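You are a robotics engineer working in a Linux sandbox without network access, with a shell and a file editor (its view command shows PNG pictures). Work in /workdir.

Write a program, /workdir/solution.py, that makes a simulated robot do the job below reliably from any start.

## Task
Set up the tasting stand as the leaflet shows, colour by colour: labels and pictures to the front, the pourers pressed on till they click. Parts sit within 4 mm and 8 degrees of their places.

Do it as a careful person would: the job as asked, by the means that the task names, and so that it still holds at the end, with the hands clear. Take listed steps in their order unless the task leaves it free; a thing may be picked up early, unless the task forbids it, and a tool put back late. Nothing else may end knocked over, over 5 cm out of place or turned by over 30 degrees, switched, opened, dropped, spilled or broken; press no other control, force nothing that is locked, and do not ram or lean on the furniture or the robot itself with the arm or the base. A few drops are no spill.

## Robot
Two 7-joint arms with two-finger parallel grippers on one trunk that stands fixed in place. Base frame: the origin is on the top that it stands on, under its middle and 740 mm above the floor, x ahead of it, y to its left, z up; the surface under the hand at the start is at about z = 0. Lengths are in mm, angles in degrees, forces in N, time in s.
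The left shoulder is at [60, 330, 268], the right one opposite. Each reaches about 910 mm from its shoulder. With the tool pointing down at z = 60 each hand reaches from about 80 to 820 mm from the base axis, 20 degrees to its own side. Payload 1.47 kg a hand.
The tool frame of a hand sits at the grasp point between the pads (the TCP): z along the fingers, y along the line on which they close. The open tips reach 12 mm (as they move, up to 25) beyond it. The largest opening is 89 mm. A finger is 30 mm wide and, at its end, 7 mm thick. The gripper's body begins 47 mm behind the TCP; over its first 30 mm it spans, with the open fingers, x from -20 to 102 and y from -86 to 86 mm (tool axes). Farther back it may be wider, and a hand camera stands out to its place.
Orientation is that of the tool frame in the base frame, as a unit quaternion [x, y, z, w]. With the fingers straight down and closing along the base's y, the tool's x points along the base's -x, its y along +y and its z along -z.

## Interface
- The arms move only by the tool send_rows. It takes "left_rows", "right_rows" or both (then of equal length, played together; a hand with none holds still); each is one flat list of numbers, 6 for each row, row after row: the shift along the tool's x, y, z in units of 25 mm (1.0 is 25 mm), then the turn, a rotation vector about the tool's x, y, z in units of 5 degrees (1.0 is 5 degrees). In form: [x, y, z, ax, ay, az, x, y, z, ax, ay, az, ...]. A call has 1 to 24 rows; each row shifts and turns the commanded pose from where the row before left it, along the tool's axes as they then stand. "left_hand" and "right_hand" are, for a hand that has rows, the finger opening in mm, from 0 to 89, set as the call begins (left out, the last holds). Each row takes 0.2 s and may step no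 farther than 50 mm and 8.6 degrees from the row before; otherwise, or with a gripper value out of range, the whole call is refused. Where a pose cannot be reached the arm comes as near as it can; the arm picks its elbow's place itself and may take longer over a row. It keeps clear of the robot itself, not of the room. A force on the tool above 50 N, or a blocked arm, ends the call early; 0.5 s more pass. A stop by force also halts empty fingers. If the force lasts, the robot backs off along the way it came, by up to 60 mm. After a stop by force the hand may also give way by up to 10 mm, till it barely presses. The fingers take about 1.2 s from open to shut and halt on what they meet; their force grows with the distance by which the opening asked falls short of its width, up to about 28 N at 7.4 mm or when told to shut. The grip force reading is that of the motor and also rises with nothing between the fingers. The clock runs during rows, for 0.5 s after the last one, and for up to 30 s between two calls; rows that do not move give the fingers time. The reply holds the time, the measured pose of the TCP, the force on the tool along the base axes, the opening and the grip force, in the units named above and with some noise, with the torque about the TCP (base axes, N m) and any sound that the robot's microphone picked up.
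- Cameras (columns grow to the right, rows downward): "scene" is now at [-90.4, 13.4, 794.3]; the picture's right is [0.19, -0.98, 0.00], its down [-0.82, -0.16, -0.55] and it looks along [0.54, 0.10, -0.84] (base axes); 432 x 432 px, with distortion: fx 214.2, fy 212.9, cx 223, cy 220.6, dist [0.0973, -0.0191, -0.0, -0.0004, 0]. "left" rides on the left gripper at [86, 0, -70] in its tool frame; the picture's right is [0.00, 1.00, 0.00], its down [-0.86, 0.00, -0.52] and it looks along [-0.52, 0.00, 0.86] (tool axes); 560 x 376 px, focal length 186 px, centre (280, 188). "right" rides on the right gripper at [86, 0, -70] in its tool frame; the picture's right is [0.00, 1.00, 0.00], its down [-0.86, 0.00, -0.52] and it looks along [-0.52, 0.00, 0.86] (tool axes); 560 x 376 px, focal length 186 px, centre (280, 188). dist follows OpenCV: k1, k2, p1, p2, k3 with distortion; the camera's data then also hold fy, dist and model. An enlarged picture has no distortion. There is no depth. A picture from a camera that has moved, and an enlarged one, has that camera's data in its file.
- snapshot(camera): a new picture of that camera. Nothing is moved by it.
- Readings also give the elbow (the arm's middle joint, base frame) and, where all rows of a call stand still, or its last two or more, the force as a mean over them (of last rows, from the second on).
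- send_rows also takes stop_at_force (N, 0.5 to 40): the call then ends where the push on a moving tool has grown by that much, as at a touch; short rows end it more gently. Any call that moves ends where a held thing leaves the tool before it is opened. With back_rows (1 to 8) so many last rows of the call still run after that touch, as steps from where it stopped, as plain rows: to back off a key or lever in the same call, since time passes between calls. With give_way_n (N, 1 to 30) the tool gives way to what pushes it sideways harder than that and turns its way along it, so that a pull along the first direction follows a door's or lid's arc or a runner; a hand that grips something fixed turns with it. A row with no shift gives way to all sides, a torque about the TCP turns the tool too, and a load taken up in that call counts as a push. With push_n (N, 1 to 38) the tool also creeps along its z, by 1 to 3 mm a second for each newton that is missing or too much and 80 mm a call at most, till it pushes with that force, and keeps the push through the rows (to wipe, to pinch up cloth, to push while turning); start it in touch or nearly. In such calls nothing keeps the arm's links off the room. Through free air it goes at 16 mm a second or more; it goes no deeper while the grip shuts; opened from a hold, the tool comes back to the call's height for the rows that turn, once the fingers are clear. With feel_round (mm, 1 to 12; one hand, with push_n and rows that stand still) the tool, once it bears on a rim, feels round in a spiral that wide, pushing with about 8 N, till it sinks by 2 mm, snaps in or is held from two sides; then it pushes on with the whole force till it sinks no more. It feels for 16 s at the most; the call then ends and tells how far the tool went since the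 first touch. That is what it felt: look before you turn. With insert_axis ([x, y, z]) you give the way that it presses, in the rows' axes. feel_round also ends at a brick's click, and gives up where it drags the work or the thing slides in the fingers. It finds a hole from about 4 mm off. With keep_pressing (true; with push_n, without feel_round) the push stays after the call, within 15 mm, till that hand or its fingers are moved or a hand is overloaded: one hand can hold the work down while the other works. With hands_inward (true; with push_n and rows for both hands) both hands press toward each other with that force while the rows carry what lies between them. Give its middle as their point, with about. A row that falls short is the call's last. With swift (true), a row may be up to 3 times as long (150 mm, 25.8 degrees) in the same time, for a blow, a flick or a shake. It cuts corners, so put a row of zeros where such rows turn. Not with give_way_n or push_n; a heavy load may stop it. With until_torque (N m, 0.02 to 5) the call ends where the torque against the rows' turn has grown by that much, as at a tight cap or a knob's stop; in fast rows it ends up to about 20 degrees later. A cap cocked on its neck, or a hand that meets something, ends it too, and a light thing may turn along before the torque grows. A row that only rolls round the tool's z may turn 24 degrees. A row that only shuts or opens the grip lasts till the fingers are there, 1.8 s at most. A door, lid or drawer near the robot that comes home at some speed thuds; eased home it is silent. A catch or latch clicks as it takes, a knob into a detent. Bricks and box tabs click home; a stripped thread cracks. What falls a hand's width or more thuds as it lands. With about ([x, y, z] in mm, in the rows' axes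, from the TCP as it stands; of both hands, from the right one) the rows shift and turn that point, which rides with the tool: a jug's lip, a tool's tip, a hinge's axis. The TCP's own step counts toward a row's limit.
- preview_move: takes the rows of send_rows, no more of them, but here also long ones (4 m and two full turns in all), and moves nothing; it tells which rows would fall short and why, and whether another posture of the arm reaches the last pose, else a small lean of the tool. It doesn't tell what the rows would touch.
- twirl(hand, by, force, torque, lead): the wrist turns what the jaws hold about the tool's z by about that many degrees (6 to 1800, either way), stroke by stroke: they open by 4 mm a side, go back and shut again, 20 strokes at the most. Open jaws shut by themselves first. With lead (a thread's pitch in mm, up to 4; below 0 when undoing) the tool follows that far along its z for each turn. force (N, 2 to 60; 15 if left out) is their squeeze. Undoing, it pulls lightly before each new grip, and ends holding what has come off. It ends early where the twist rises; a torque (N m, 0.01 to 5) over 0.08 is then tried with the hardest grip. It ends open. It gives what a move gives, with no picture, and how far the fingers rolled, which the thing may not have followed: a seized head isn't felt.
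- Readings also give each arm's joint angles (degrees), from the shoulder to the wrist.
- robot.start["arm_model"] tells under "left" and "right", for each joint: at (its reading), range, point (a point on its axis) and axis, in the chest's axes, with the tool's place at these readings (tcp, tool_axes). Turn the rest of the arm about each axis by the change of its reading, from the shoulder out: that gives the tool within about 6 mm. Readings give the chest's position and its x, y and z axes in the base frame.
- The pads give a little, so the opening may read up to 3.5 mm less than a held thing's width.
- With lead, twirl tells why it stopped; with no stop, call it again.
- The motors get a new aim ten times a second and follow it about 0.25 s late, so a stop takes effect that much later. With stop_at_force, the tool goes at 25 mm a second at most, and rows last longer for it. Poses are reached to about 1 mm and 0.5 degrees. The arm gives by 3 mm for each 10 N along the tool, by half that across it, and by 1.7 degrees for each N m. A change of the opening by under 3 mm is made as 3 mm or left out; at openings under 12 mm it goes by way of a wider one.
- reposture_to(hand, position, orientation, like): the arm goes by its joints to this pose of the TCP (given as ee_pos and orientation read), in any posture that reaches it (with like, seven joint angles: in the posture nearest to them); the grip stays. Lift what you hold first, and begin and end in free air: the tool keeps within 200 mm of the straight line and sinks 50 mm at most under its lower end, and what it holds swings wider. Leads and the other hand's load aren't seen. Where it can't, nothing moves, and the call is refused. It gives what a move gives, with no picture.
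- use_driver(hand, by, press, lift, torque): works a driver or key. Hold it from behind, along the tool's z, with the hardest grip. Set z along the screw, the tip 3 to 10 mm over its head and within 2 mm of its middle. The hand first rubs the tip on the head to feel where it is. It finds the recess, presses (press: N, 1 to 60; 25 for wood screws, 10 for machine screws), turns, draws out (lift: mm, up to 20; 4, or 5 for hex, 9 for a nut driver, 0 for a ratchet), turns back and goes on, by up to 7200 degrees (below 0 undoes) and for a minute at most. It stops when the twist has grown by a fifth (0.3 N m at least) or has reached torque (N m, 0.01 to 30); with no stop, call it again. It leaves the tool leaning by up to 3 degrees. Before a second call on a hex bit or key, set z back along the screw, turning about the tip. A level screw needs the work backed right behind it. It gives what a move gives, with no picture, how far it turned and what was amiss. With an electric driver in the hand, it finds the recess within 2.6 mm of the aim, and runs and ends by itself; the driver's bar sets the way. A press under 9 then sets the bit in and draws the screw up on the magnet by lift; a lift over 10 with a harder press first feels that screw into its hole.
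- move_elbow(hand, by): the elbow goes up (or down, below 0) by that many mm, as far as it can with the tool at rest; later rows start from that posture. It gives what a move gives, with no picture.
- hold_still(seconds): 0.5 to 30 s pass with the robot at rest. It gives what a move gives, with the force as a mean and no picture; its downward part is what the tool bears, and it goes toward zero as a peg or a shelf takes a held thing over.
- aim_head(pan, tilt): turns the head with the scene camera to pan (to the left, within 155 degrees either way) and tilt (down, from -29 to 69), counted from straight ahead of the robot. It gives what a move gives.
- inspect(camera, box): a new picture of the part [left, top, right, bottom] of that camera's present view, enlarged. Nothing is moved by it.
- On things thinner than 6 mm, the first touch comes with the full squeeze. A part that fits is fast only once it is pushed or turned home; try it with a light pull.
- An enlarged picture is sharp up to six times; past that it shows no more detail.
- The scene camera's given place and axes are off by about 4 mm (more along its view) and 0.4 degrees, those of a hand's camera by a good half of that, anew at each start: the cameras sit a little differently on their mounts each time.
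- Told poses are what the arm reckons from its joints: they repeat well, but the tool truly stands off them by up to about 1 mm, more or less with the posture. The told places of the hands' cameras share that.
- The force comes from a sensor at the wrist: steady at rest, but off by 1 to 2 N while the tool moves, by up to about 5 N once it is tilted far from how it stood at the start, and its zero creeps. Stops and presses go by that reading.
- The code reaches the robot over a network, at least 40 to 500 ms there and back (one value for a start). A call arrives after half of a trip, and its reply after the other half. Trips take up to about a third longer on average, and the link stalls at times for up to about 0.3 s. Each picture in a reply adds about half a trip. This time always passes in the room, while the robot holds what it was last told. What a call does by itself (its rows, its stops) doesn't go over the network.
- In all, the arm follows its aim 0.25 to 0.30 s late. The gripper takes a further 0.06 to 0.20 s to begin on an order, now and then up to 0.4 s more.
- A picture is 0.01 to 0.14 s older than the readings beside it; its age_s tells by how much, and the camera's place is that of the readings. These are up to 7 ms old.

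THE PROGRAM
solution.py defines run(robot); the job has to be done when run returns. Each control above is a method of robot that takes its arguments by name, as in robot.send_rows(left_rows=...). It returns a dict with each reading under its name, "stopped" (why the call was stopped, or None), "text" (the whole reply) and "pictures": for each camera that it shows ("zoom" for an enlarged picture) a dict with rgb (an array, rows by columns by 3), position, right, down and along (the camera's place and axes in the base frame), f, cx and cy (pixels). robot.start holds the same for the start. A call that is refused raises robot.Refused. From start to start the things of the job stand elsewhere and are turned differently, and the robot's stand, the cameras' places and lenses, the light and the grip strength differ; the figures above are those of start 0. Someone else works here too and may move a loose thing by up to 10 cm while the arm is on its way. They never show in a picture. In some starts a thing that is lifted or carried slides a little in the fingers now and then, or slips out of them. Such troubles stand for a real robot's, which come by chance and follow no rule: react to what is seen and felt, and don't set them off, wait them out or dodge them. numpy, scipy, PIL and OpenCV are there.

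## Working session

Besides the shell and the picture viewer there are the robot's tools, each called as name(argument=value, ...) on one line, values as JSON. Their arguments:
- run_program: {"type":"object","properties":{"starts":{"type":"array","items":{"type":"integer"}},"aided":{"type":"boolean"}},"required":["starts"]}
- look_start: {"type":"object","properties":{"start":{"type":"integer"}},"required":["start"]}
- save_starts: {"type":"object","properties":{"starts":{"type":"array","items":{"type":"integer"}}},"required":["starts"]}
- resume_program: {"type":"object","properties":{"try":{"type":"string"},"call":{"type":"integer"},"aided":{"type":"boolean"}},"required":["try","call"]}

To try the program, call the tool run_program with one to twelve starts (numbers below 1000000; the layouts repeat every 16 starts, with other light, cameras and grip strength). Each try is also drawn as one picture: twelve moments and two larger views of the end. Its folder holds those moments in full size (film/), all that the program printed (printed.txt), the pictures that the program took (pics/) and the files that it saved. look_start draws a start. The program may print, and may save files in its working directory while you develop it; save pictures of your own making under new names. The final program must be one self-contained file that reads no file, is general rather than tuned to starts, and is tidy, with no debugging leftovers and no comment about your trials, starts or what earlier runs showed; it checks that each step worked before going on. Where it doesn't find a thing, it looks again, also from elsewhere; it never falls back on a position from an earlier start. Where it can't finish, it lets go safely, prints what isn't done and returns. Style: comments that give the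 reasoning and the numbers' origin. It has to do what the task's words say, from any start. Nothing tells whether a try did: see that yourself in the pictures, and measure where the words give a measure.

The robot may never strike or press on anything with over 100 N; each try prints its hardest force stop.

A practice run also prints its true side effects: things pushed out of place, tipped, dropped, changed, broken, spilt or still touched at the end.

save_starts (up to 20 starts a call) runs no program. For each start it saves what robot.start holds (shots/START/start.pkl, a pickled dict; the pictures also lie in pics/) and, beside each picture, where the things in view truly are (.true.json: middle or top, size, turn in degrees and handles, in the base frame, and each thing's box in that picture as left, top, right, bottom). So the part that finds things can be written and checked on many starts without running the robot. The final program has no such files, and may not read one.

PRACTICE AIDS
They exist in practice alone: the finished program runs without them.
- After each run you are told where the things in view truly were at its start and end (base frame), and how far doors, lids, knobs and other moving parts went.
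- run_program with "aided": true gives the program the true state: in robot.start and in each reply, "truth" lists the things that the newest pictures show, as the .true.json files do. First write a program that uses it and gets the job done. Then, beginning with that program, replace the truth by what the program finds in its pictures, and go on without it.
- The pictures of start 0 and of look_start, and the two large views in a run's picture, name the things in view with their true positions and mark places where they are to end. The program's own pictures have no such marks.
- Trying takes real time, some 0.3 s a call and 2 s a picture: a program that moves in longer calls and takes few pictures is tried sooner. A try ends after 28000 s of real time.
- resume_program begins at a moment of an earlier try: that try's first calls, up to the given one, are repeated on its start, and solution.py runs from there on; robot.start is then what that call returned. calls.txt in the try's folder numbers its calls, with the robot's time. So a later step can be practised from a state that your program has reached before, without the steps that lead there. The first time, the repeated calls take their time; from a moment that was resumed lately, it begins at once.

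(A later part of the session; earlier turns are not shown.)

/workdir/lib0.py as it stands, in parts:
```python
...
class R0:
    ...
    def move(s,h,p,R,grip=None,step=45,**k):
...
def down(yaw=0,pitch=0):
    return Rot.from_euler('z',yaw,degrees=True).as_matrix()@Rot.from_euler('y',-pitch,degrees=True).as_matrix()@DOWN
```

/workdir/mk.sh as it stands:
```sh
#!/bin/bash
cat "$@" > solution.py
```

run_program(starts=[0], aided=true)

```text
start 0: the program ran to its end; ended at 4 s after 10 calls; force stops 0; side effects: none; picture: runs/003_start0/film.png
truly, at the start (base frame, mm): tasting stand middle [419.0, 130.0, 19.0], turned -84.0 degrees; yellow sample bottle middle [661.0, 396.0, 18.0], turned -10.0 degrees; yellow liqueur cup middle [513.0, 414.0, 34.0], turned -30.0 degrees; yellow picture tile middle [218.0, -237.0, 30.0], turned -88.0 degrees; orange sample bottle middle [556.0, 580.0, 18.0], turned 99.0 degrees; orange liqueur cup middle [357.0, 333.0, 34.0], turned 146.0 degrees; orange picture tile middle [284.0, -144.0, 30.0], turned -88.0 degrees; green sample bottle middle [429.0, 333.0, 72.0], turned -125.0 degrees; green liqueur cup middle [422.0, 398.0, 34.0], turned 176.0 degrees; green picture tile middle [214.0, -147.0, 30.0], turned -88.0 degrees; blue sample bottle middle [653.0, 346.0, 18.0], turned -5.0 degrees; blue liqueur cup middle [325.0, 435.0, 34.0], turned 76.0 degrees; blue picture tile middle [287.0, -234.0, 30.0], turned -88.0 degrees; black pourer middle [424.0, -138.0, 36.0], turned -88.0 degrees; black pourer middle [427.0, -228.0, 36.0], turned -88.0 degrees; black pourer middle [354.0, -141.0, 36.0], turned -88.0 degrees
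truly, at the end (base frame, mm): tasting stand middle [419.0, 130.0, 19.0], turned -84.0 degrees; yellow sample bottle middle [661.0, 396.0, 18.0], turned -10.0 degrees; yellow liqueur cup middle [513.0, 414.0, 34.0], turned -30.0 degrees; yellow picture tile middle [218.0, -237.0, 30.0], turned -88.0 degrees; orange sample bottle middle [556.0, 580.0, 18.0], turned 99.0 degrees; orange liqueur cup middle [357.0, 333.0, 34.0], turned 146.0 degrees; orange picture tile middle [284.0, -144.0, 30.0], turned -88.0 degrees; green sample bottle middle [429.0, 333.0, 72.0], turned -125.0 degrees; green liqueur cup middle [422.0, 398.0, 34.0], turned 176.0 degrees; green picture tile middle [214.0, -147.0, 30.0], turned -88.0 degrees; blue sample bottle middle [653.0, 346.0, 18.0], turned -5.0 degrees; blue liqueur cup middle [325.0, 435.0, 34.0], turned 76.0 degrees; blue picture tile middle [287.0, -234.0, 30.0], turned -88.0 degrees; black pourer middle [424.0, -138.0, 36.0], turned -88.0 degrees; black pourer middle [427.0, -228.0, 36.0], turned -88.0 degrees; black pourer middle [354.0, -141.0, 36.0], turned -88.0 degrees
, 148.0, -31.4, 36.3, -116.5]
left_elbow: [-24.0, 361.9, 551.9]
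right_ee_pos: [380.0, -264.1, 314.3]
right_orientation: [0.003, 1.0, 0.0, -0.001]
right_force: [0.0, -0.1, -0.1]
right_ft_torque: [0.01, 0.0, 0.0]
right_grip_width: 88.8
right_finger_force: 0.0
right_joint angles: [-49.7, -45.4, 42.1, 128.6, 28.5, 88.7, 162.2]
right_elbow: [-30.0, -168.9, 502.1]
left joints allow a turn about the tool's z of: [70.0, -350.0]
chest position: [0.1, 0.1, 268.1]
chest axes: [[1.0, 0.0, 0.0], [0.0, 1.0, 0.0], [0.0, 0.0, 1.0]]
head pan, tilt: [10.9, 56.9]
dict_keys(['stopped', 'text', 'clock', 'left_ee_pos', 'left_orientation', 'left_force', 'left_ft_torque', 'left_grip_width', 'left_finger_force', 'left_joint angles', 'left_elbow', 'right_ee_pos', 'right_orientation', 'right_force', 'right_ft_torque', 'right_grip_width', 'right_finger_force', 'right_joint angles', 'right_elbow', "left joints allow a turn about the tool's z of", 'chest position', 'chest axes', 'head pan, tilt', 'truth', 'pictures']) dict_keys([])
taken
3.13 times; it has an f, cx and cy of its own {'position': array([320.6, 118.2, 269.3]), 'right': array([-0.1093,  0.994 , -0.0021]), 'down': array([0.406 , 0.0466, 0.9127]), 'along': array([ 0.9073,  0.0989, -0.4087]), 'f': 582.7, 'cx': 499.3, 'cy': 307.1, 'age_s': 0.089, 'rgb': (376, 560, 3)}
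3.13 times; it has an f, cx and cy of its own {'position': array([320.6, 118.2, 269.3]), 'right': array([-0.1093,  0.994 , -0.0019]), 'down': array([0.4061, 0.0464, 0.9127]), 'along': array([ 0.9073,  0.099 , -0.4088]), 'f': 582.7, 'cx': 60.7, 'cy': 307.1, 'age_s': 0.088, 'rgb': (376, 560, 3)}
3.13 times; it has an f, cx and cy of its own {'position': array([320.6, 118.2, 269.3]), 'right': array([-0.1092,  0.994 , -0.0016]), 'down': array([0.4063, 0.0461, 0.9126]), 'along': array([ 0.9072,  0.0991, -0.4089]), 'f': 582.7, 'cx': 499.3, 'cy': 56.4, 'age_s': 0.098, 'rgb': (376, 560, 3)}
3.13 times; it has an f, cx and cy of its own {'position': array([320.6, 118.2, 269.2]), 'right': array([-0.1092,  0.994 , -0.0015]), 'down': array([0.4064, 0.046 , 0.9126]), 'along': array([ 0.9072,  0.0991, -0.409 ]), 'f': 582.7, 'cx': 60.7, 'cy': 56.4, 'age_s': 0.098, 'rgb': (376, 560, 3)}
1.57 times; it has an f, cx and cy of its own {'position': array([320.6, 118.2, 269.2]), 'right': array([-0.1091,  0.994 , -0.0014]), 'down': array([0.4065, 0.0459, 0.9126]), 'along': array([ 0.9071,  0.0991, -0.4091]), 'f': 291.3, 'cx': 280.0, 'cy': 200.5, 'age_s': 0.098, 'rgb': (376, 560, 3)}
```

```bash
cd /workdir; ls -R runs/003_start0; cat runs/003_start0/calls.txt; python3 -c "
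import cv2,glob,numpy as np
f=sorted(glob.glob('runs/003_start0/pics/*.png'));print(f)
ims=[cv2.imread(x) for x in f if not x.split('/')[-1].startswith('000')]
print(len(ims))
cv2.imwrite('v/a.png',np.vstack([np.hstack(ims[i:i+2]) for i in range(0,8,2)]))
"
```

```text
runs/003_start0:
calls.txt
film
film.png
pics
printed.txt
solution.py

runs/003_start0/film:
00_0s.png
01_0s.png
02_0s.png
03_0s.png
04_0s.png
05_0s.png
06_4s.png
07_4s.png
08_4s.png
09_4s.png
10_4s.png
11_4s.png

runs/003_start0/pics:
000_left.json
000_left.png
000_right.json
000_right.png
000_scene.json
000_scene.png
002_left.json
002_left.png
003_zoom.json
003_zoom.png
004_zoom.json
004_zoom.png
005_zoom.json
005_zoom.png
006_zoom.json
006_zoom.png
007_zoom.json
007_zoom.png
009_left.json
009_left.png
010_zoom.json
010_zoom.png
1 1.6 s send_rows
2 1.7 s snapshot
3 1.8 s inspect
4 1.9 s inspect
5 2.0 s inspect
6 2.1 s inspect
7 2.2 s inspect
8 3.8 s send_rows
9 3.9 s snapshot
10 4.0 s inspect
['runs/003_start0/pics/000_left.png', 'runs/003_start0/pics/000_right.png', 'runs/003_start0/pics/000_scene.png', 'runs/003_start0/pics/002_left.png', 'runs/003_start0/pics/003_zoom.png', 'runs/003_start0/pics/004_zoom.png', 'runs/003_start0/pics/005_zoom.png', 'runs/003_start0/pics/006_zoom.png', 'runs/003_start0/pics/007_zoom.png', 'runs/003_start0/pics/009_left.png', 'runs/003_start0/pics/010_zoom.png']
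8
```

View /workdir/v/a.png

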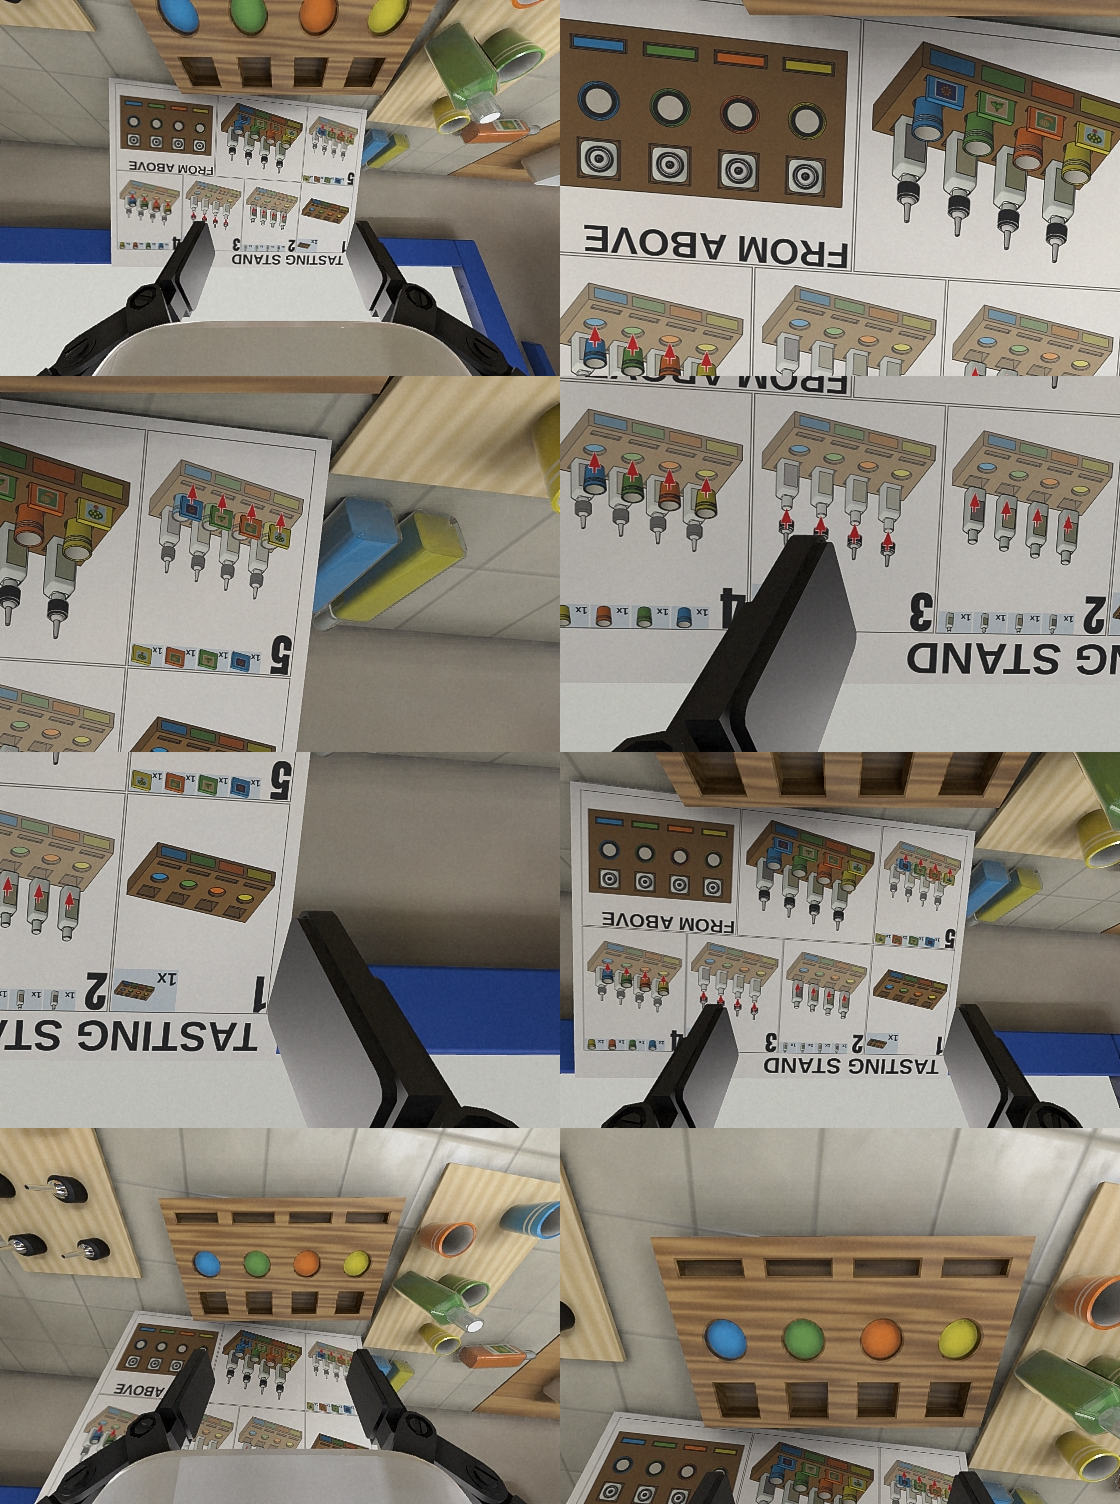

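```bash
cd /workdir; cat > e1.py <<'E'
def zoom_at(robot,h,P,half):
    o=robot.snapshot(camera=h) if zoom_at.need else zoom_at.o
    zoom_at.o=o; zoom_at.need=False
    c=o['pictures'][h]; d=np.array(P)-c['position']; z=d@c['along']
    u=c['cx']+c['f']*d@c['right']/z; v=c['cy']+c['f']*d@c['down']/z
    w=half*c['f']/z
    box=[int(max(0,u-w*1.49)),int(max(0,v-w)),int(min(560,u+w*1.49)),int(min(376,v+w))]
    return robot.inspect(camera=h,box=box)
def run(robot):
    r=R0(robot)
    o=r.move('left',[500,140,300],down(6,20))
    for box in ([90,20,280,150],[280,20,470,150],[90,110,280,240],[280,110,470,240]):
        o=robot.inspect(camera='left',box=box)
    o=r.move('left',[400,130,170],down(6,-25)); zoom_at.need=True
    zoom_at(robot,'left',[419,130,38],100)
    o=r.move('left',[300,130,130],down(6,20)); zoom_at.need=True
    zoom_at(robot,'left',[419,130,38],100)
    zoom_at(robot,'left',[429,333,72],80)
    zoom_at(robot,'left',[357,333,34],50)
    o=r.move('right',[330,-180,130],down(0,20)); zoom_at.need=True
    zoom_at(robot,'right',[354,-141,36],40)
    zoom_at(robot,'right',[424,-138,36],40)
    zoom_at(robot,'right',[284,-144,30],40)
    o=r.move('right',[190,-190,130],down(0,10)); zoom_at.need=True
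    zoom_at(robot,'right',[284,-144,30],40)
    zoom_at(robot,'right',[214,-147,30],40)
    zoom_at(robot,'right',[287,-234,30],40)
    o=r.move('right',[400,-190,170],down(0,-10))
    o=r.move('right',[400,-190,170],down(0,-30)); zoom_at.need=True
    zoom_at(robot,'right',[284,-144,30],40)
    zoom_at(robot,'right',[354,-141,36],40)
E
./mk.sh lib0.py e1.py
cat > mont.py <<'E'
import cv2,glob,sys,numpy as np
def mont(files,out,cols=2,scale=1.0,rot=False):
    ims=[cv2.imread(f) if isinstance(f,str) else f for f in files]
    ims=[cv2.resize(i,None,fx=scale,fy=scale,interpolation=cv2.INTER_AREA if scale<1 else cv2.INTER_CUBIC) for i in ims]
    if rot: ims=[i[::-1,::-1] for i in ims]
    H=max(i.shape[0] for i in ims);W=max(i.shape[1] for i in ims)
    rows=(len(ims)+cols-1)//cols
    o=np.zeros((rows*H,cols*W,3),np.uint8)
    for k,i in enumerate(ims):
        o[k//cols*H:k//cols*H+i.shape[0],k%cols*W:k%cols*W+i.shape[1]]=i
        if isinstance(files[k],str): cv2.putText(o,files[k].split('/')[-1][:-4],(k%cols*W+3,k//cols*H+14),0,0.45,(255,0,255),1)
    cv2.imwrite(out,o)
if __name__=='__main__':
    out,cols,scale,rot=sys.argv[1:5]
    mont(sys.argv[5:],out,int(cols),float(scale),int(rot))
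E
```

```text
(no output)
```

run_program(starts=[0], aided=true)

```text
start 0: the program ran to its end; ended at 12 s after 28 calls; force stops 0; side effects: none; picture: runs/004_start0/film.png
truly, at the start (base frame, mm): tasting stand middle [419.0, 130.0, 19.0], turned -84.0 degrees; yellow sample bottle middle [661.0, 396.0, 18.0], turned -10.0 degrees; yellow liqueur cup middle [513.0, 414.0, 34.0], turned -30.0 degrees; yellow picture tile middle [218.0, -237.0, 30.0], turned -88.0 degrees; orange sample bottle middle [556.0, 580.0, 18.0], turned 99.0 degrees; orange liqueur cup middle [357.0, 333.0, 34.0], turned 146.0 degrees; orange picture tile middle [284.0, -144.0, 30.0], turned -88.0 degrees; green sample bottle middle [429.0, 333.0, 72.0], turned -125.0 degrees; green liqueur cup middle [422.0, 398.0, 34.0], turned 176.0 degrees; green picture tile middle [214.0, -147.0, 30.0], turned -88.0 degrees; blue sample bottle middle [653.0, 346.0, 18.0], turned -5.0 degrees; blue liqueur cup middle [325.0, 435.0, 34.0], turned 76.0 degrees; blue picture tile middle [287.0, -234.0, 30.0], turned -88.0 degrees; black pourer middle [424.0, -138.0, 36.0], turned -88.0 degrees; black pourer middle [427.0, -228.0, 36.0], turned -88.0 degrees; black pourer middle [354.0, -141.0, 36.0], turned -88.0 degrees
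truly, at the end (base frame, mm): tasting stand middle [419.0, 130.0, 19.0], turned -84.0 degrees; yellow sample bottle middle [661.0, 396.0, 18.0], turned -10.0 degrees; yellow picture tile middle [218.0, -237.0, 30.0], turned -88.0 degrees; orange sample bottle middle [556.0, 580.0, 18.0], turned 99.0 degrees; orange liqueur cup middle [357.0, 333.0, 34.0], turned 146.0 degrees; orange picture tile middle [284.0, -144.0, 30.0], turned -88.0 degrees; green sample bottle middle [429.0, 333.0, 72.0], turned -125.0 degrees; green liqueur cup middle [422.0, 398.0, 34.0], turned 176.0 degrees; green picture tile middle [214.0, -147.0, 30.0], turned -88.0 degrees; blue sample bottle middle [653.0, 346.0, 18.0], turned -5.0 degrees; blue liqueur cup middle [325.0, 435.0, 34.0], turned 76.0 degrees; blue picture tile middle [287.0, -234.0, 30.0], turned -88.0 degrees; black pourer middle [424.0, -138.0, 36.0], turned -88.0 degrees; black pourer middle [427.0, -228.0, 36.0], turned -88.0 degrees; black pourer middle [354.0, -141.0, 36.0], turned -88.0 degrees; black pourer middle [357.0, -231.0, 36.0], turned -88.0 degrees
```

```bash
cd /workdir; f=(runs/004_start0/pics/*zoom.png); python3 mont.py v/a.png 2 1.3 1 ${f[@]:0:4};  python3 mont.py v/b.png 3 1 1 ${f[@]:4:12}
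```

```text
(no output)
```

View /workdir/v/a.png

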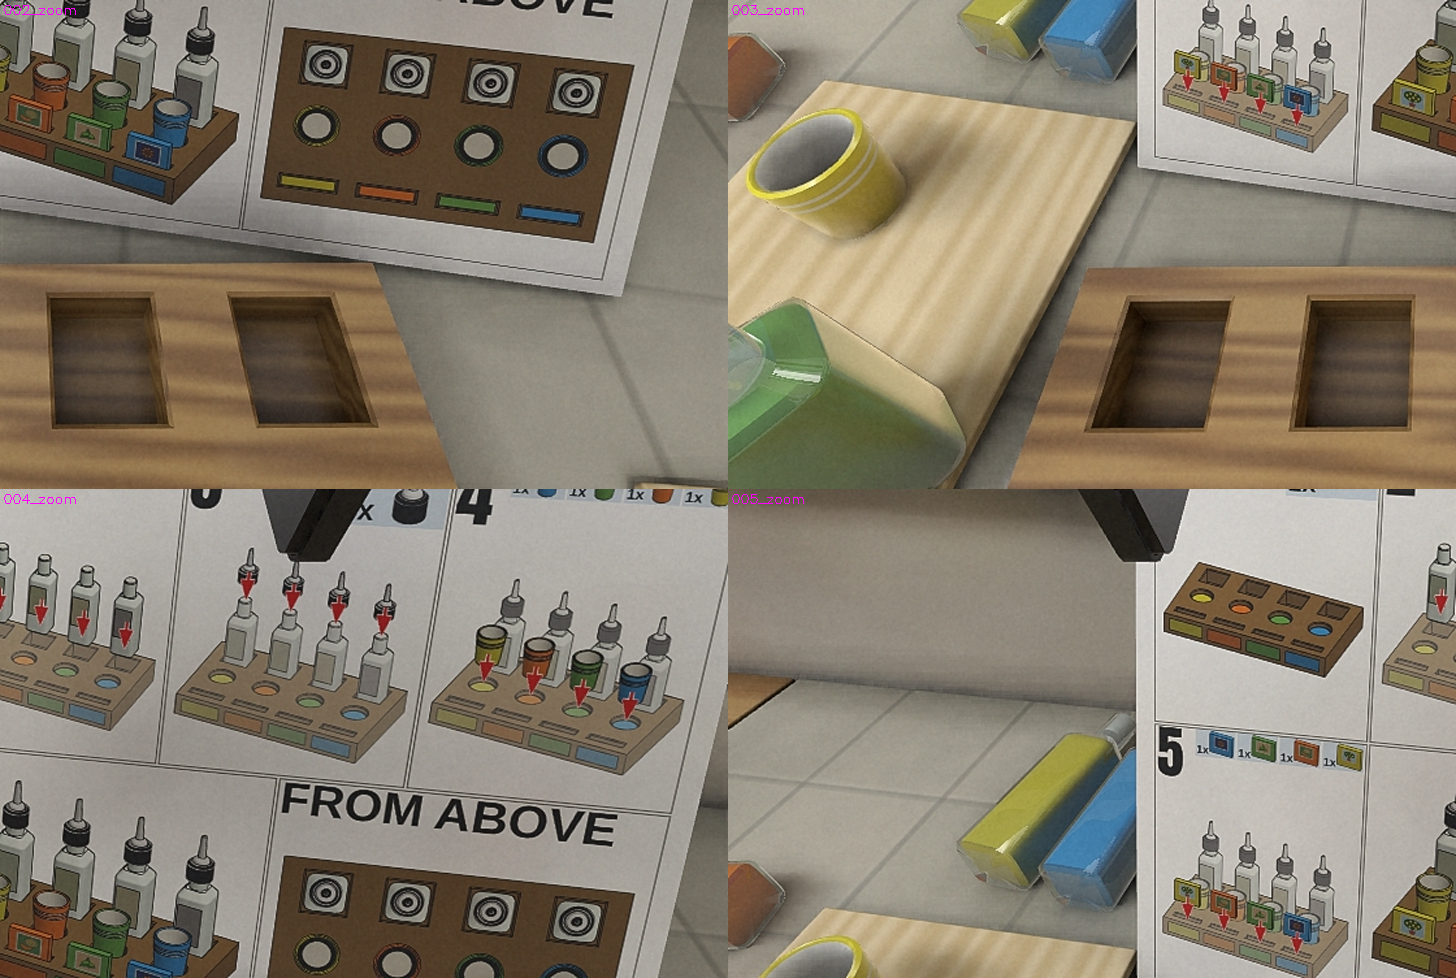

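View /workdir/v/b.png

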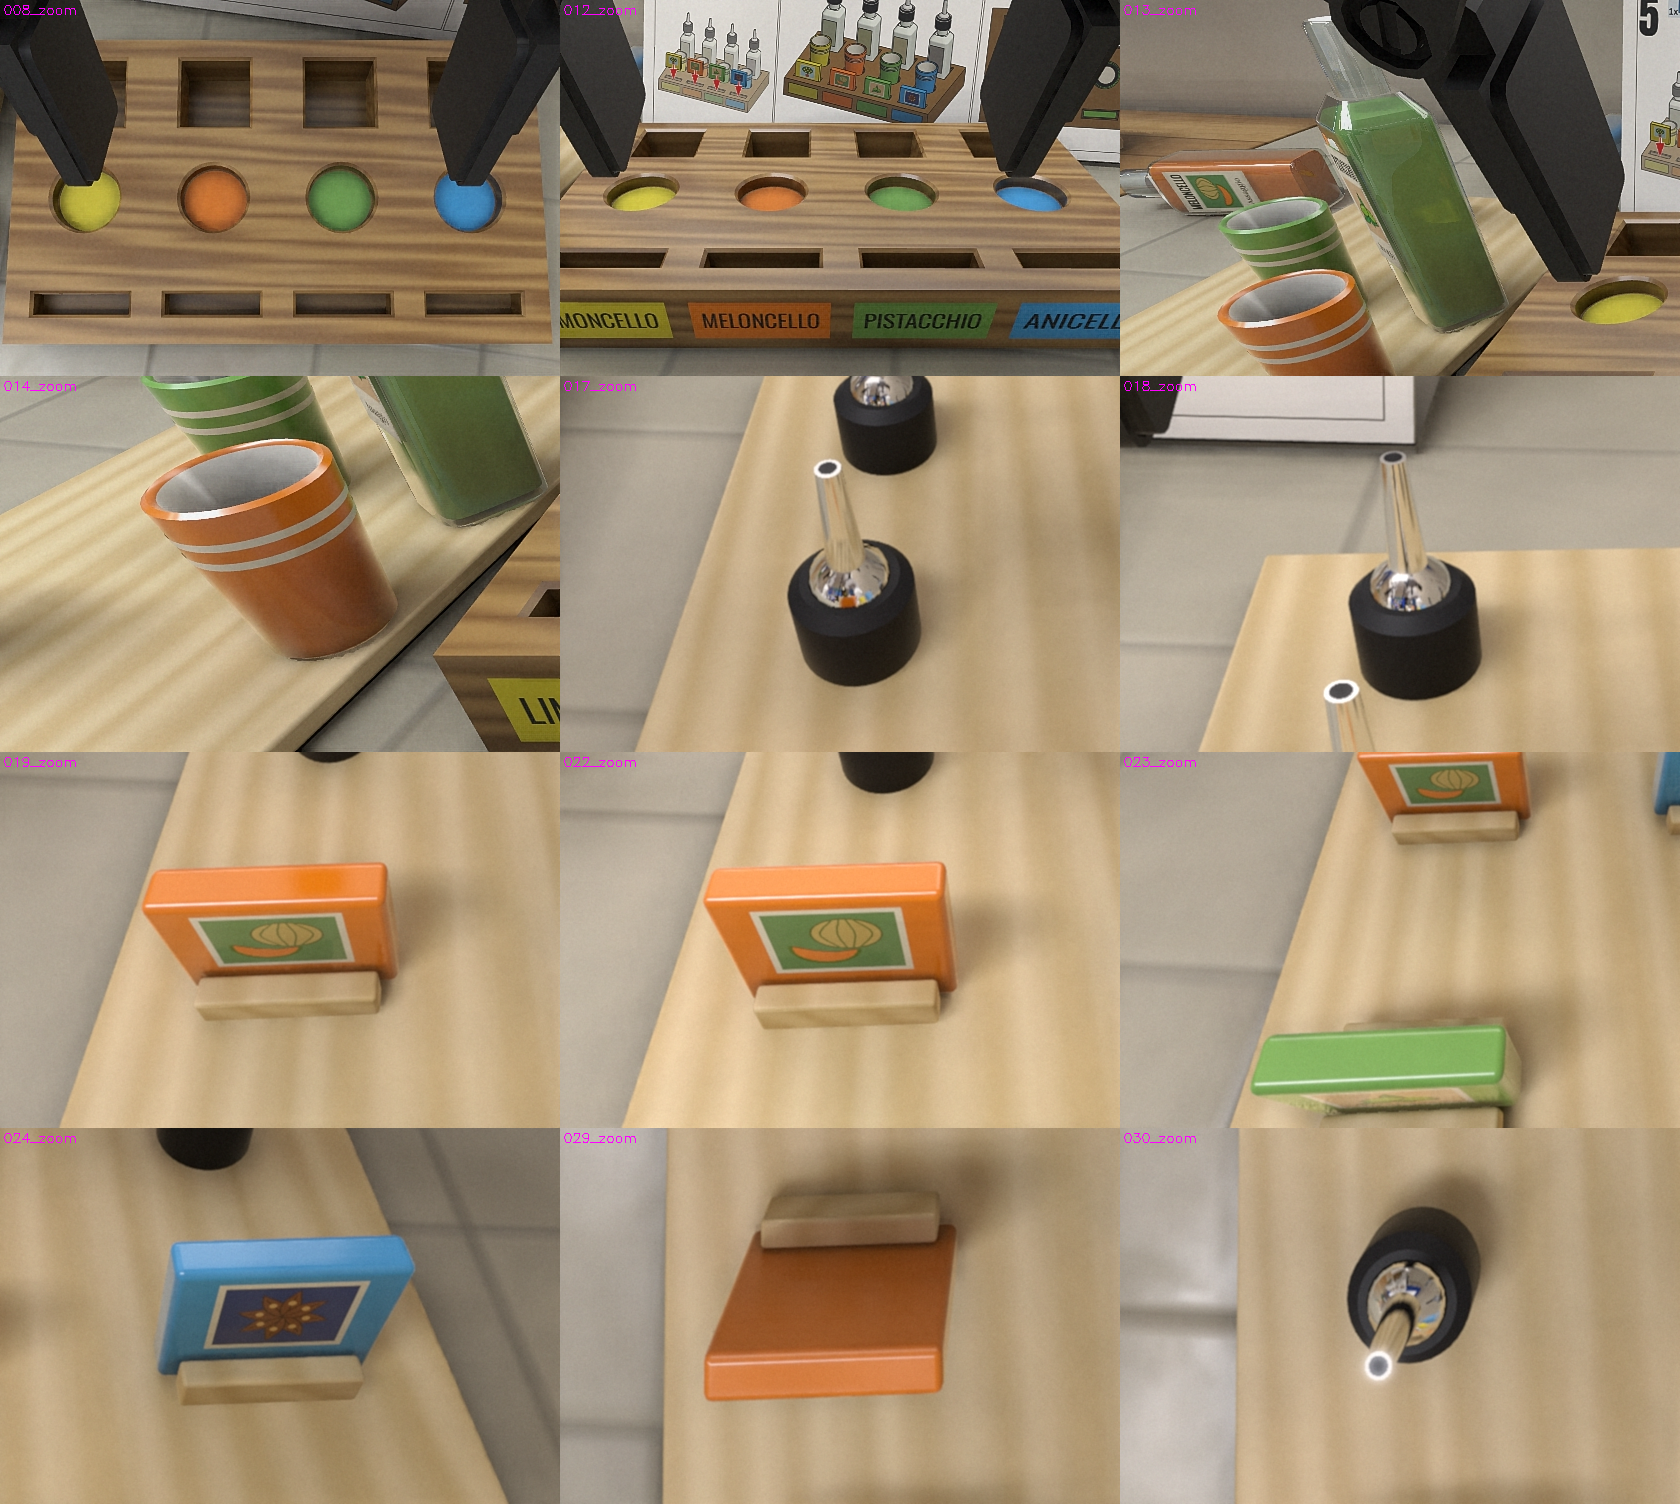

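```bash
cd /workdir; cat >> lib0.py <<'E'
CAMP=np.array([86,0,-70.]); _a=np.array([-0.5162,0,0.8565]); CAMR=np.array([[0,1,0],[-_a[2],0,_a[0]],_a]).T
def look_pose(eye,target,upish):
    a=np.array(target,float)-eye; a/=np.linalg.norm(a)
    d=np.array(upish,float); d=d-a*(d@a); d/=np.linalg.norm(d)
    C=np.array([np.cross(d,a),d,a]).T
    R=C@CAMR.T
    return np.array(eye)-R@CAMP,R
E
cat > e1.py <<'E'
def run(robot):
    r=R0(robot)
    r.move('left',[380,200,330],down(0,0))
    p,R=look_pose(np.array([380,170,330.]),[380,-130,380],[0,0,1])
    r.move('left',[380,120,380],down(-90,20))
    o=r.move('left',p,R); print(o['left_ee_pos'],p,o['stopped'],o['left_joint angles'])
    for yaw,g in ((0,89),(90,89),(90,36),(-90,36),(-45,10),(0,10)):
        o=r.move('right',[380,-130,300],down(yaw,0),grip=g); o=robot.hold_still(seconds=1.5)
        print(o['right_ee_pos'],o['right_orientation'],o['right_grip_width'],o['right_joint angles'])
        robot.inspect(camera='left',box=[100,100,460,270])
    for k in ('preview',):
        o=robot.preview_move(right_rows=[0,0,4,0,0,0, -30,0,0,0,0,0]); print(o)
        o=robot.preview_move(right_rows=[0,0,0,0,0,30, 0,0,0,0,0,30]); print(o['text'])
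        o=robot.preview_move(right_rows=[0,0,0,0,0,-30, 0,0,0,0,0,-30]); print(o['text'])
        o=robot.preview_move(right_rows=[0,0,0,0,0,3]); print(o['text'])
        o=robot.preview_move(right_rows=[12,4,0,0,0,0]); print(o['text'])
E
./mk.sh lib0.py e1.py
```

```text
(no output)
```

run_program(starts=[0])

```text
start 0: the program ran to its end; ended at 34 s after 26 calls; force stops 0; side effects: none; picture: runs/005_start0/film.png
truly, at the start (base frame, mm): tasting stand middle [419.0, 130.0, 19.0], turned -84.0 degrees; yellow sample bottle middle [661.0, 396.0, 18.0], turned -10.0 degrees; yellow liqueur cup middle [513.0, 414.0, 34.0], turned -30.0 degrees; yellow picture tile middle [218.0, -237.0, 30.0], turned -88.0 degrees; orange sample bottle middle [556.0, 580.0, 18.0], turned 99.0 degrees; orange liqueur cup middle [357.0, 333.0, 34.0], turned 146.0 degrees; orange picture tile middle [284.0, -144.0, 30.0], turned -88.0 degrees; green sample bottle middle [429.0, 333.0, 72.0], turned -125.0 degrees; green liqueur cup middle [422.0, 398.0, 34.0], turned 176.0 degrees; green picture tile middle [214.0, -147.0, 30.0], turned -88.0 degrees; blue sample bottle middle [653.0, 346.0, 18.0], turned -5.0 degrees; blue liqueur cup middle [325.0, 435.0, 34.0], turned 76.0 degrees; blue picture tile middle [287.0, -234.0, 30.0], turned -88.0 degrees; black pourer middle [424.0, -138.0, 36.0], turned -88.0 degrees; black pourer middle [427.0, -228.0, 36.0], turned -88.0 degrees; black pourer middle [354.0, -141.0, 36.0], turned -88.0 degrees
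truly, at the end (base frame, mm): tasting stand middle [419.0, 130.0, 19.0], turned -84.0 degrees; yellow sample bottle middle [661.0, 396.0, 18.0], turned -10.0 degrees; yellow liqueur cup middle [513.0, 414.0, 34.0], turned -30.0 degrees; yellow picture tile middle [218.0, -237.0, 30.0], turned -88.0 degrees; orange sample bottle middle [556.0, 580.0, 18.0], turned 99.0 degrees; orange liqueur cup middle [357.0, 333.0, 34.0], turned 146.0 degrees; orange picture tile middle [284.0, -144.0, 30.0], turned -88.0 degrees; green sample bottle middle [429.0, 333.0, 72.0], turned -125.0 degrees; green liqueur cup middle [422.0, 398.0, 34.0], turned 176.0 degrees; green picture tile middle [214.0, -147.0, 30.0], turned -88.0 degrees; blue sample bottle middle [653.0, 346.0, 18.0], turned -5.0 degrees; blue liqueur cup middle [325.0, 435.0, 34.0], turned 76.0 degrees; blue picture tile middle [287.0, -234.0, 30.0], turned -88.0 degrees; black pourer middle [424.0, -138.0, 36.0], turned -88.0 degrees; black pourer middle [427.0, -228.0, 36.0], turned -88.0 degrees; black pourer middle [354.0, -141.0, 36.0], turned -88.0 degrees
[378.8, 98.6, 382.9] [380.          73.24064156 384.1691704 ] None [158.8, -115.8, -19.8, 124.9, -76.0, 119.6, -175.4]
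[379.3, -129.9, 300.2] [-0.003, 1.0, 0.0, -0.001] 88.8 [-55.5, -56.7, 56.5, 120.9, 44.5, 96.6, 170.3]
[379.8, -129.7, 299.9] [-0.707, 0.708, 0.002, 0.001] 88.8 [-38.0, -38.8, 52.7, 123.0, 30.3, 84.1, 94.1]
[379.8, -129.7, 299.8] [-0.707, 0.708, 0.002, 0.001] 35.5 [-38.0, -38.8, 52.7, 123.0, 30.3, 84.1, 94.1]
[379.4, -129.9, 299.9] [0.298, 0.955, 0.001, 0.0] 35.5 [-107.7, -106.6, 25.8, 114.3, 77.5, 154.6, 175.3]
[379.6, -130.2, 300.1] [-0.087, 0.996, 0.001, -0.001] 9.5 [-99.8, -102.3, 32.7, 114.8, 73.8, 146.8, 133.4]
[379.7, -130.0, 300.4] [-0.463, 0.886, 0.0, 0.001] 9.5 [-94.4, -98.7, 37.0, 115.4, 71.4, 141.2, 90.4]
{'stopped': None, 'text': 'right hand would fall short: row 2 (row 2: the arm is stretched; short by 413.0 mm and 0.0 degrees; no clear posture reaches the last pose from here)', 'right hand would fall short': 'row 2 (row 2: the arm is stretched; short by 413.0 mm and 0.0 degrees; no clear posture reaches the last pose from here)', 'pictures': {}}
right hand would fall short: row 1, 2 (row 1: the arm would meet the robot's body; short by 0.0 mm and 60.0 degrees; another posture of the arm reaches the last pose)
every row is in reach
every row is in reach
right hand would fall short: row 1 (row 1: the arm would meet the robot's body; short by 23.0 mm and 0.0 degrees; no clear posture reaches the last pose from here)
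```

```bash
cd /workdir; f=(runs/005_start0/pics/*zoom.png); python3 mont.py v/a.png 3 1 1 ${f[@]}; cat runs/005_start0/printed.txt | cut -c1-900
```

```text
[378.8, 98.6, 382.9] [380.          73.24064156 384.1691704 ] None [158.8, -115.8, -19.8, 124.9, -76.0, 119.6, -175.4]
[379.3, -129.9, 300.2] [-0.003, 1.0, 0.0, -0.001] 88.8 [-55.5, -56.7, 56.5, 120.9, 44.5, 96.6, 170.3]
[379.8, -129.7, 299.9] [-0.707, 0.708, 0.002, 0.001] 88.8 [-38.0, -38.8, 52.7, 123.0, 30.3, 84.1, 94.1]
[379.8, -129.7, 299.8] [-0.707, 0.708, 0.002, 0.001] 35.5 [-38.0, -38.8, 52.7, 123.0, 30.3, 84.1, 94.1]
[379.4, -129.9, 299.9] [0.298, 0.955, 0.001, 0.0] 35.5 [-107.7, -106.6, 25.8, 114.3, 77.5, 154.6, 175.3]
[379.6, -130.2, 300.1] [-0.087, 0.996, 0.001, -0.001] 9.5 [-99.8, -102.3, 32.7, 114.8, 73.8, 146.8, 133.4]
[379.7, -130.0, 300.4] [-0.463, 0.886, 0.0, 0.001] 9.5 [-94.4, -98.7, 37.0, 115.4, 71.4, 141.2, 90.4]
{'stopped': None, 'text': 'right hand would fall short: row 2 (row 2: the arm is stretched; short by 413.0 mm and 0.0 degrees; no clear posture reaches the last pose from here)', 'right hand would fall short': 'row 2 (row 2: the arm is stretched; short by 413.0 mm and 0.0 degrees; no clear posture reaches the last pose from here)', 'pictures': {}}
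right hand would fall short: row 1, 2 (row 1: the arm would meet the robot's body; short by 0.0 mm and 60.0 degrees; another posture of the arm reaches the last pose)
every row is in reach
every row is in reach
right hand would fall short: row 1 (row 1: the arm would meet the robot's body; short by 23.0 mm and 0.0 degrees; no clear posture reaches the last pose from here)
```

View /workdir/v/a.png

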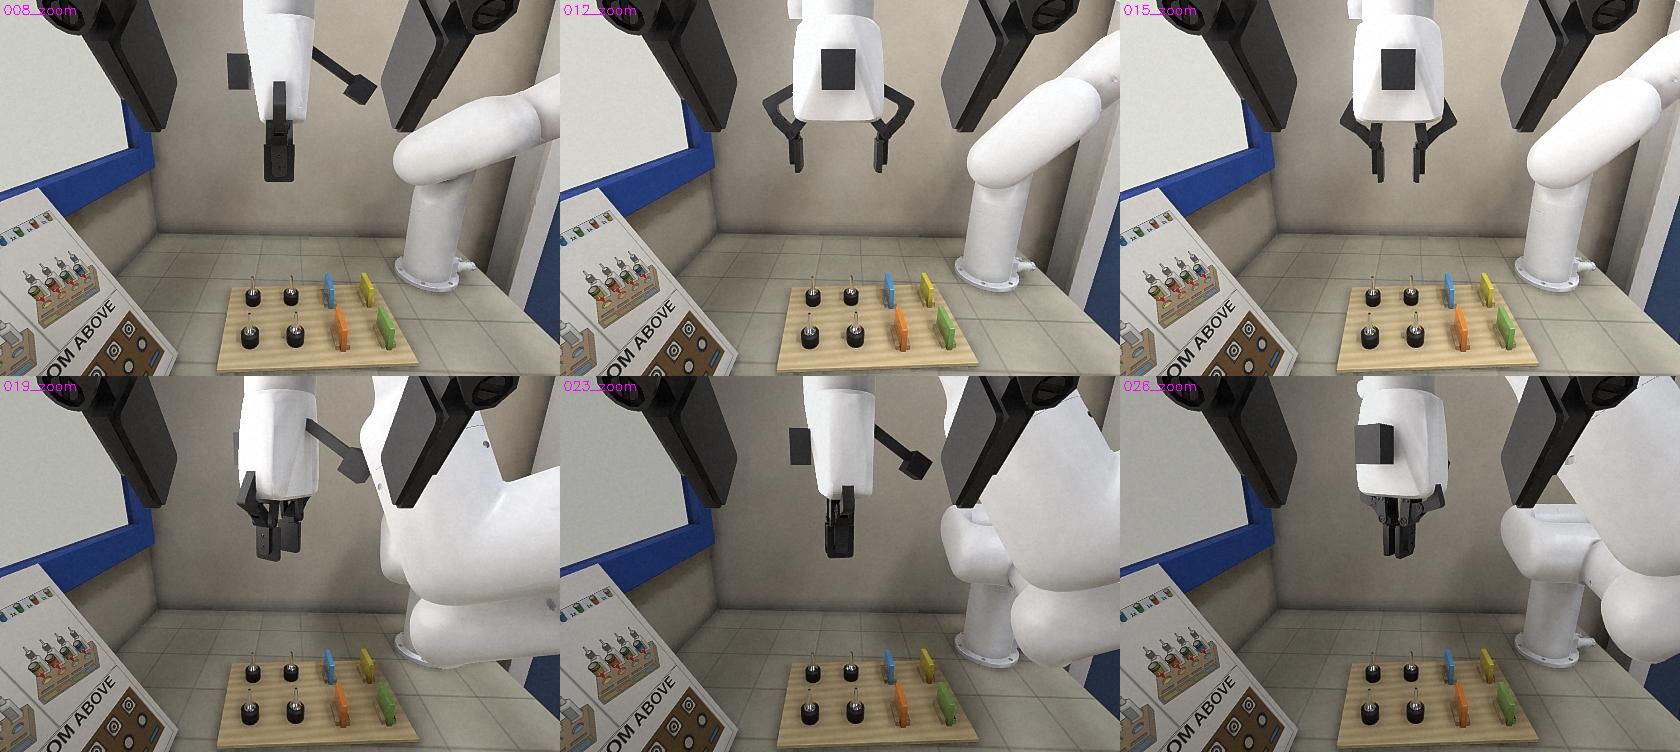

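```bash
cd /workdir; cat > util.py <<'E'
import json,cv2,numpy as np
from scipy.spatial.transform import Rotation as Rot
def loadpic(p):
    c=json.load(open(p[:-4]+'.json')); c={k:(np.array(v) if isinstance(v,list) else v) for k,v in c.items()}
    c['rgb']=cv2.imread(p)[...,::-1].copy(); return c
def proj(c,P):
    d=np.asarray(P,float)-c['position']; z=d@c['along']
    return np.stack([c['cx']+c['f']*(d@c['right'])/z,c['cy']+c['f']*(d@c['down'])/z],-1)
def rectify(c,o,eu,ev,ur,vr,s=3,grid=10):
    u=np.arange(ur[0],ur[1],1/s);v=np.arange(vr[0],vr[1],1/s)
    U,V=np.meshgrid(u,v); P=np.array(o)+U[...,None]*eu+V[...,None]*ev
    q=(proj(c,P)-0.5).astype(np.float32); im=cv2.remap(c['rgb'][...,::-1].copy(),q[...,0],q[...,1],cv2.INTER_CUBIC)
    if grid:
      ov=im.copy()
      for a in range(int(np.ceil(ur[0]/grid))*grid,ur[1],grid):
        x=int((a-ur[0])*s); cv2.line(ov,(x,0),(x,9999),(0,0,255) if a%(5*grid)==0 else (255,200,0),1)
        if a%(5*grid)==0: cv2.putText(im,str(a),(x+2,12),0,0.4,(0,0,255))
      for a in range(int(np.ceil(vr[0]/grid))*grid,vr[1],grid):
        x=int((a-vr[0])*s); cv2.line(ov,(0,x),(9999,x),(0,0,255) if a%(5*grid)==0 else (255,200,0),1)
        if a%(5*grid)==0: cv2.putText(im,str(a),(2,x-2),0,0.4,(0,0,255))
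      im=cv2.addWeighted(im,0.65,ov,0.35,0)
    return im
E
python3 -c "
from util import *
o=[380,-130,300]
a=rectify(loadpic('runs/005_start0/pics/008_zoom.png'),o,np.array([-1,0,0]),np.array([0,0,-1]),(-70,120),(-170,40))
b=rectify(loadpic('runs/005_start0/pics/012_zoom.png'),o,np.array([-1,0,0]),np.array([0,0,-1]),(-95,95),(-170,40))
c=rectify(loadpic('runs/005_start0/pics/015_zoom.png'),o,np.array([-1,0,0]),np.array([0,0,-1]),(-95,95),(-170,40))
cv2.imwrite('v/a.png',np.hstack([a,b,c]))
"
```

```text
(no output)
```

View /workdir/v/a.png

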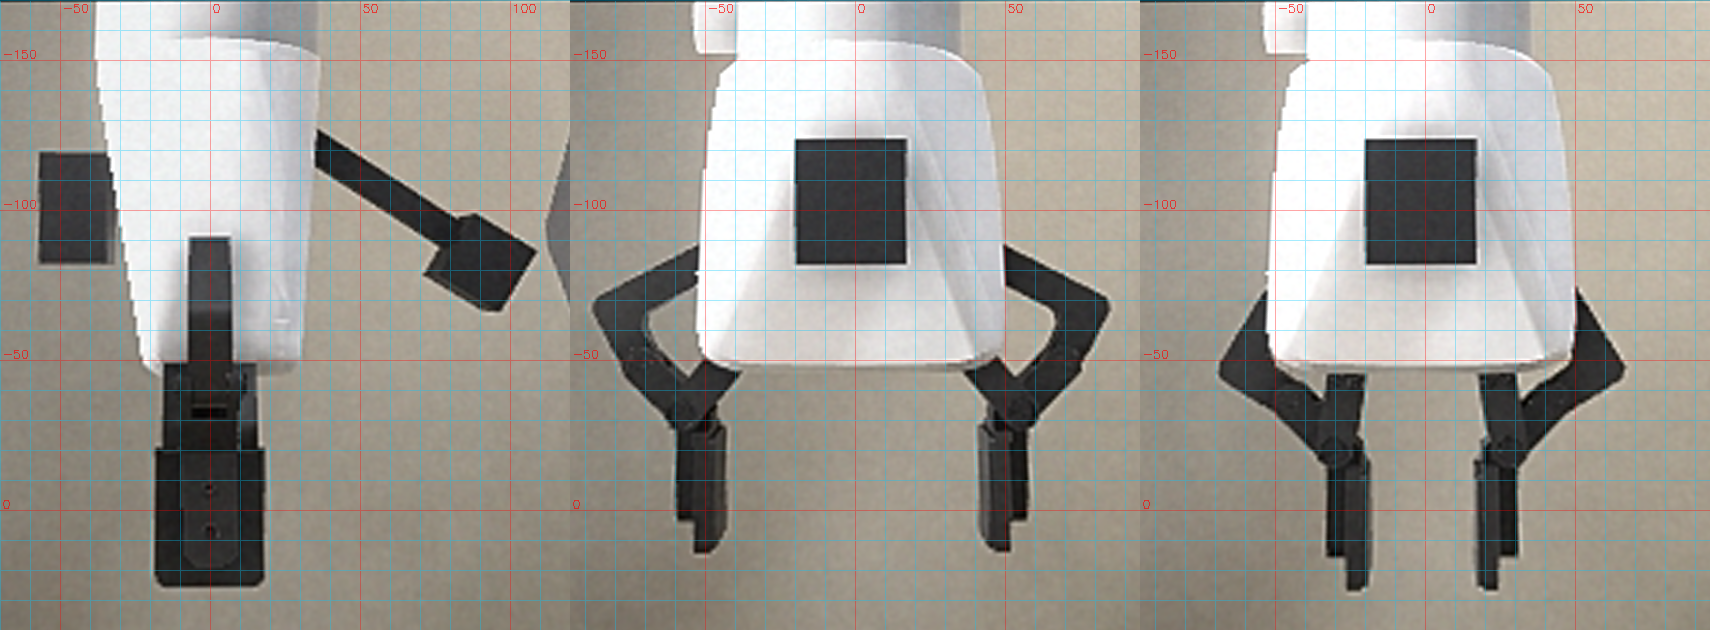

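```bash
cd /workdir; cat > kin.py <<'E'
class Chain:
    def __init__(s,start,h):
        m=start['arm_model'][h]
        s.at=np.radians(m['at']); s.lim=np.radians(m['range'])
        s.pt=np.array(m['point'])+start['chest position']
        s.ax=np.array(m['axis']); s.ax/=np.linalg.norm(s.ax,axis=1)[:,None]
        s.tcp=np.array(m['tcp'])+start['chest position']
        s.R0=Rot.from_matrix(np.array(m['tool_axes']).T).as_matrix()
        s.K=np.array([np.cross(np.eye(3),a) for a in s.ax]); s.K2=s.K@s.K
    def fk(s,q):
        q=np.atleast_2d(q)-s.at; n=len(q)
        R=np.tile(np.eye(3),(n,1,1)); t=np.zeros((n,3)); P=np.empty((n,7,3)); A=np.empty((n,7,3))
        for j in range(7):
            P[:,j]=R@s.pt[j]+t; A[:,j]=R@s.ax[j]
            R=R@(np.eye(3)+np.sin(q[:,j,None,None])*s.K[j]+(1-np.cos(q[:,j,None,None]))*s.K2[j])
            t=P[:,j]-R@s.pt[j]
        return R@s.tcp+t,R@s.R0,P,A
    def ik(s,p,R,q,it=60,pull=0.1):
        q=np.array(np.atleast_2d(q),float)
        for i in range(it):
            pc,Rc,P,A=s.fk(q)
            e=np.hstack([(p-pc)/300,Rot.from_matrix(R@Rc.transpose(0,2,1)).as_rotvec()])
            J=np.concatenate([np.cross(A,pc[:,None]-P)/300,A],2).transpose(0,2,1)
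            n=np.zeros_like(q); 
            if i<it-10: n[:,2]=-pull*q[:,2]
            e=e/np.maximum(1,np.linalg.norm(e,axis=1,keepdims=True)/0.5)
            y=np.linalg.solve(J@J.transpose(0,2,1)+1e-3*np.eye(6),(e-(J@n[...,None])[...,0])[...,None])
            q=np.clip(q+n+(J.transpose(0,2,1)@y)[...,0],s.lim[:,0]+.05,s.lim[:,1]-.05)
        return q,np.linalg.norm(e,axis=1)
E
cat > e1.py <<'E'
import time
def run(robot):
    r=R0(robot); np.set_printoptions(precision=1,suppress=True,linewidth=200)
    ch=Chain(robot.start,'left')
    def rep(o):
        q=np.radians(o['left_joint angles']); p,R,_,_=ch.fk(q)
        print(o['clock'],o['stopped'],np.degrees(q),'fkerr',p[0]-o['left_ee_pos'],np.degrees(Rot.from_matrix(R[0].T@Rot.from_quat(o['left_orientation']).as_matrix()).magnitude()).round(2),o['left_elbow'],'real',round(time.time()-t0,1))
        return q
    t0=time.time()
    r.move('right',[250,-450,350],down(0,0))
    q=rep(r.move('left',[380,100,380],down(0,0)))
    for p,R,q7 in (([400,330,380],down(90,0),-90),([400,330,380],down(-90,0),90),([500,330,380],down(0,-30),170),([300,450,300],down(180,45),0),([300,200,300],down(180,-80),0),([400,200,300],down(90,60),-90),([400,200,300],down(90,-60),-90),([400,200,300],down(-90,-45),90)):
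        p=np.array(p,float)
        q1,e=ch.ik(p,R,np.radians([0,-10,0,100,0,70,q7]))
        print('want',np.degrees(q1[0]),e)
        try:
            o=robot.reposture_to(hand='left',position=list(p),orientation=list(Rot.from_matrix(R).as_quat()),like=list(np.degrees(q1[0])))
        except robot.Refused as ex: print('refused',ex); continue
        r.last=o; q=rep(o); print('   err',np.array(o['left_ee_pos'])-p); r.cmd['left']=(p,R)
        p2=p+[30,20,-100]
        qq=q
        for a in np.linspace(0,1,10): qq,e=ch.ik(p+a*(p2-p),R,qq,it=3,pull=0)
        print('pred',np.degrees(qq[0]))
        o=r.move('left',p2,R); rep(o); print('   err',np.array(o['left_ee_pos'])-p2)
        rep(r.move('left',p,R))
    print(o['text'])
    t=time.time(); robot.snapshot(camera='left'); print(time.time()-t)
    t=time.time(); robot.inspect(camera='left',box=[100,100,200,170]); print(time.time()-t)
    t=time.time(); robot.inspect(camera='left',box=[100,100,400,300]); print(time.time()-t)
    import os; print(os.getcwd(),os.cpu_count())
E
./mk.sh lib0.py kin.py e1.py
```

```text
(no output)
```

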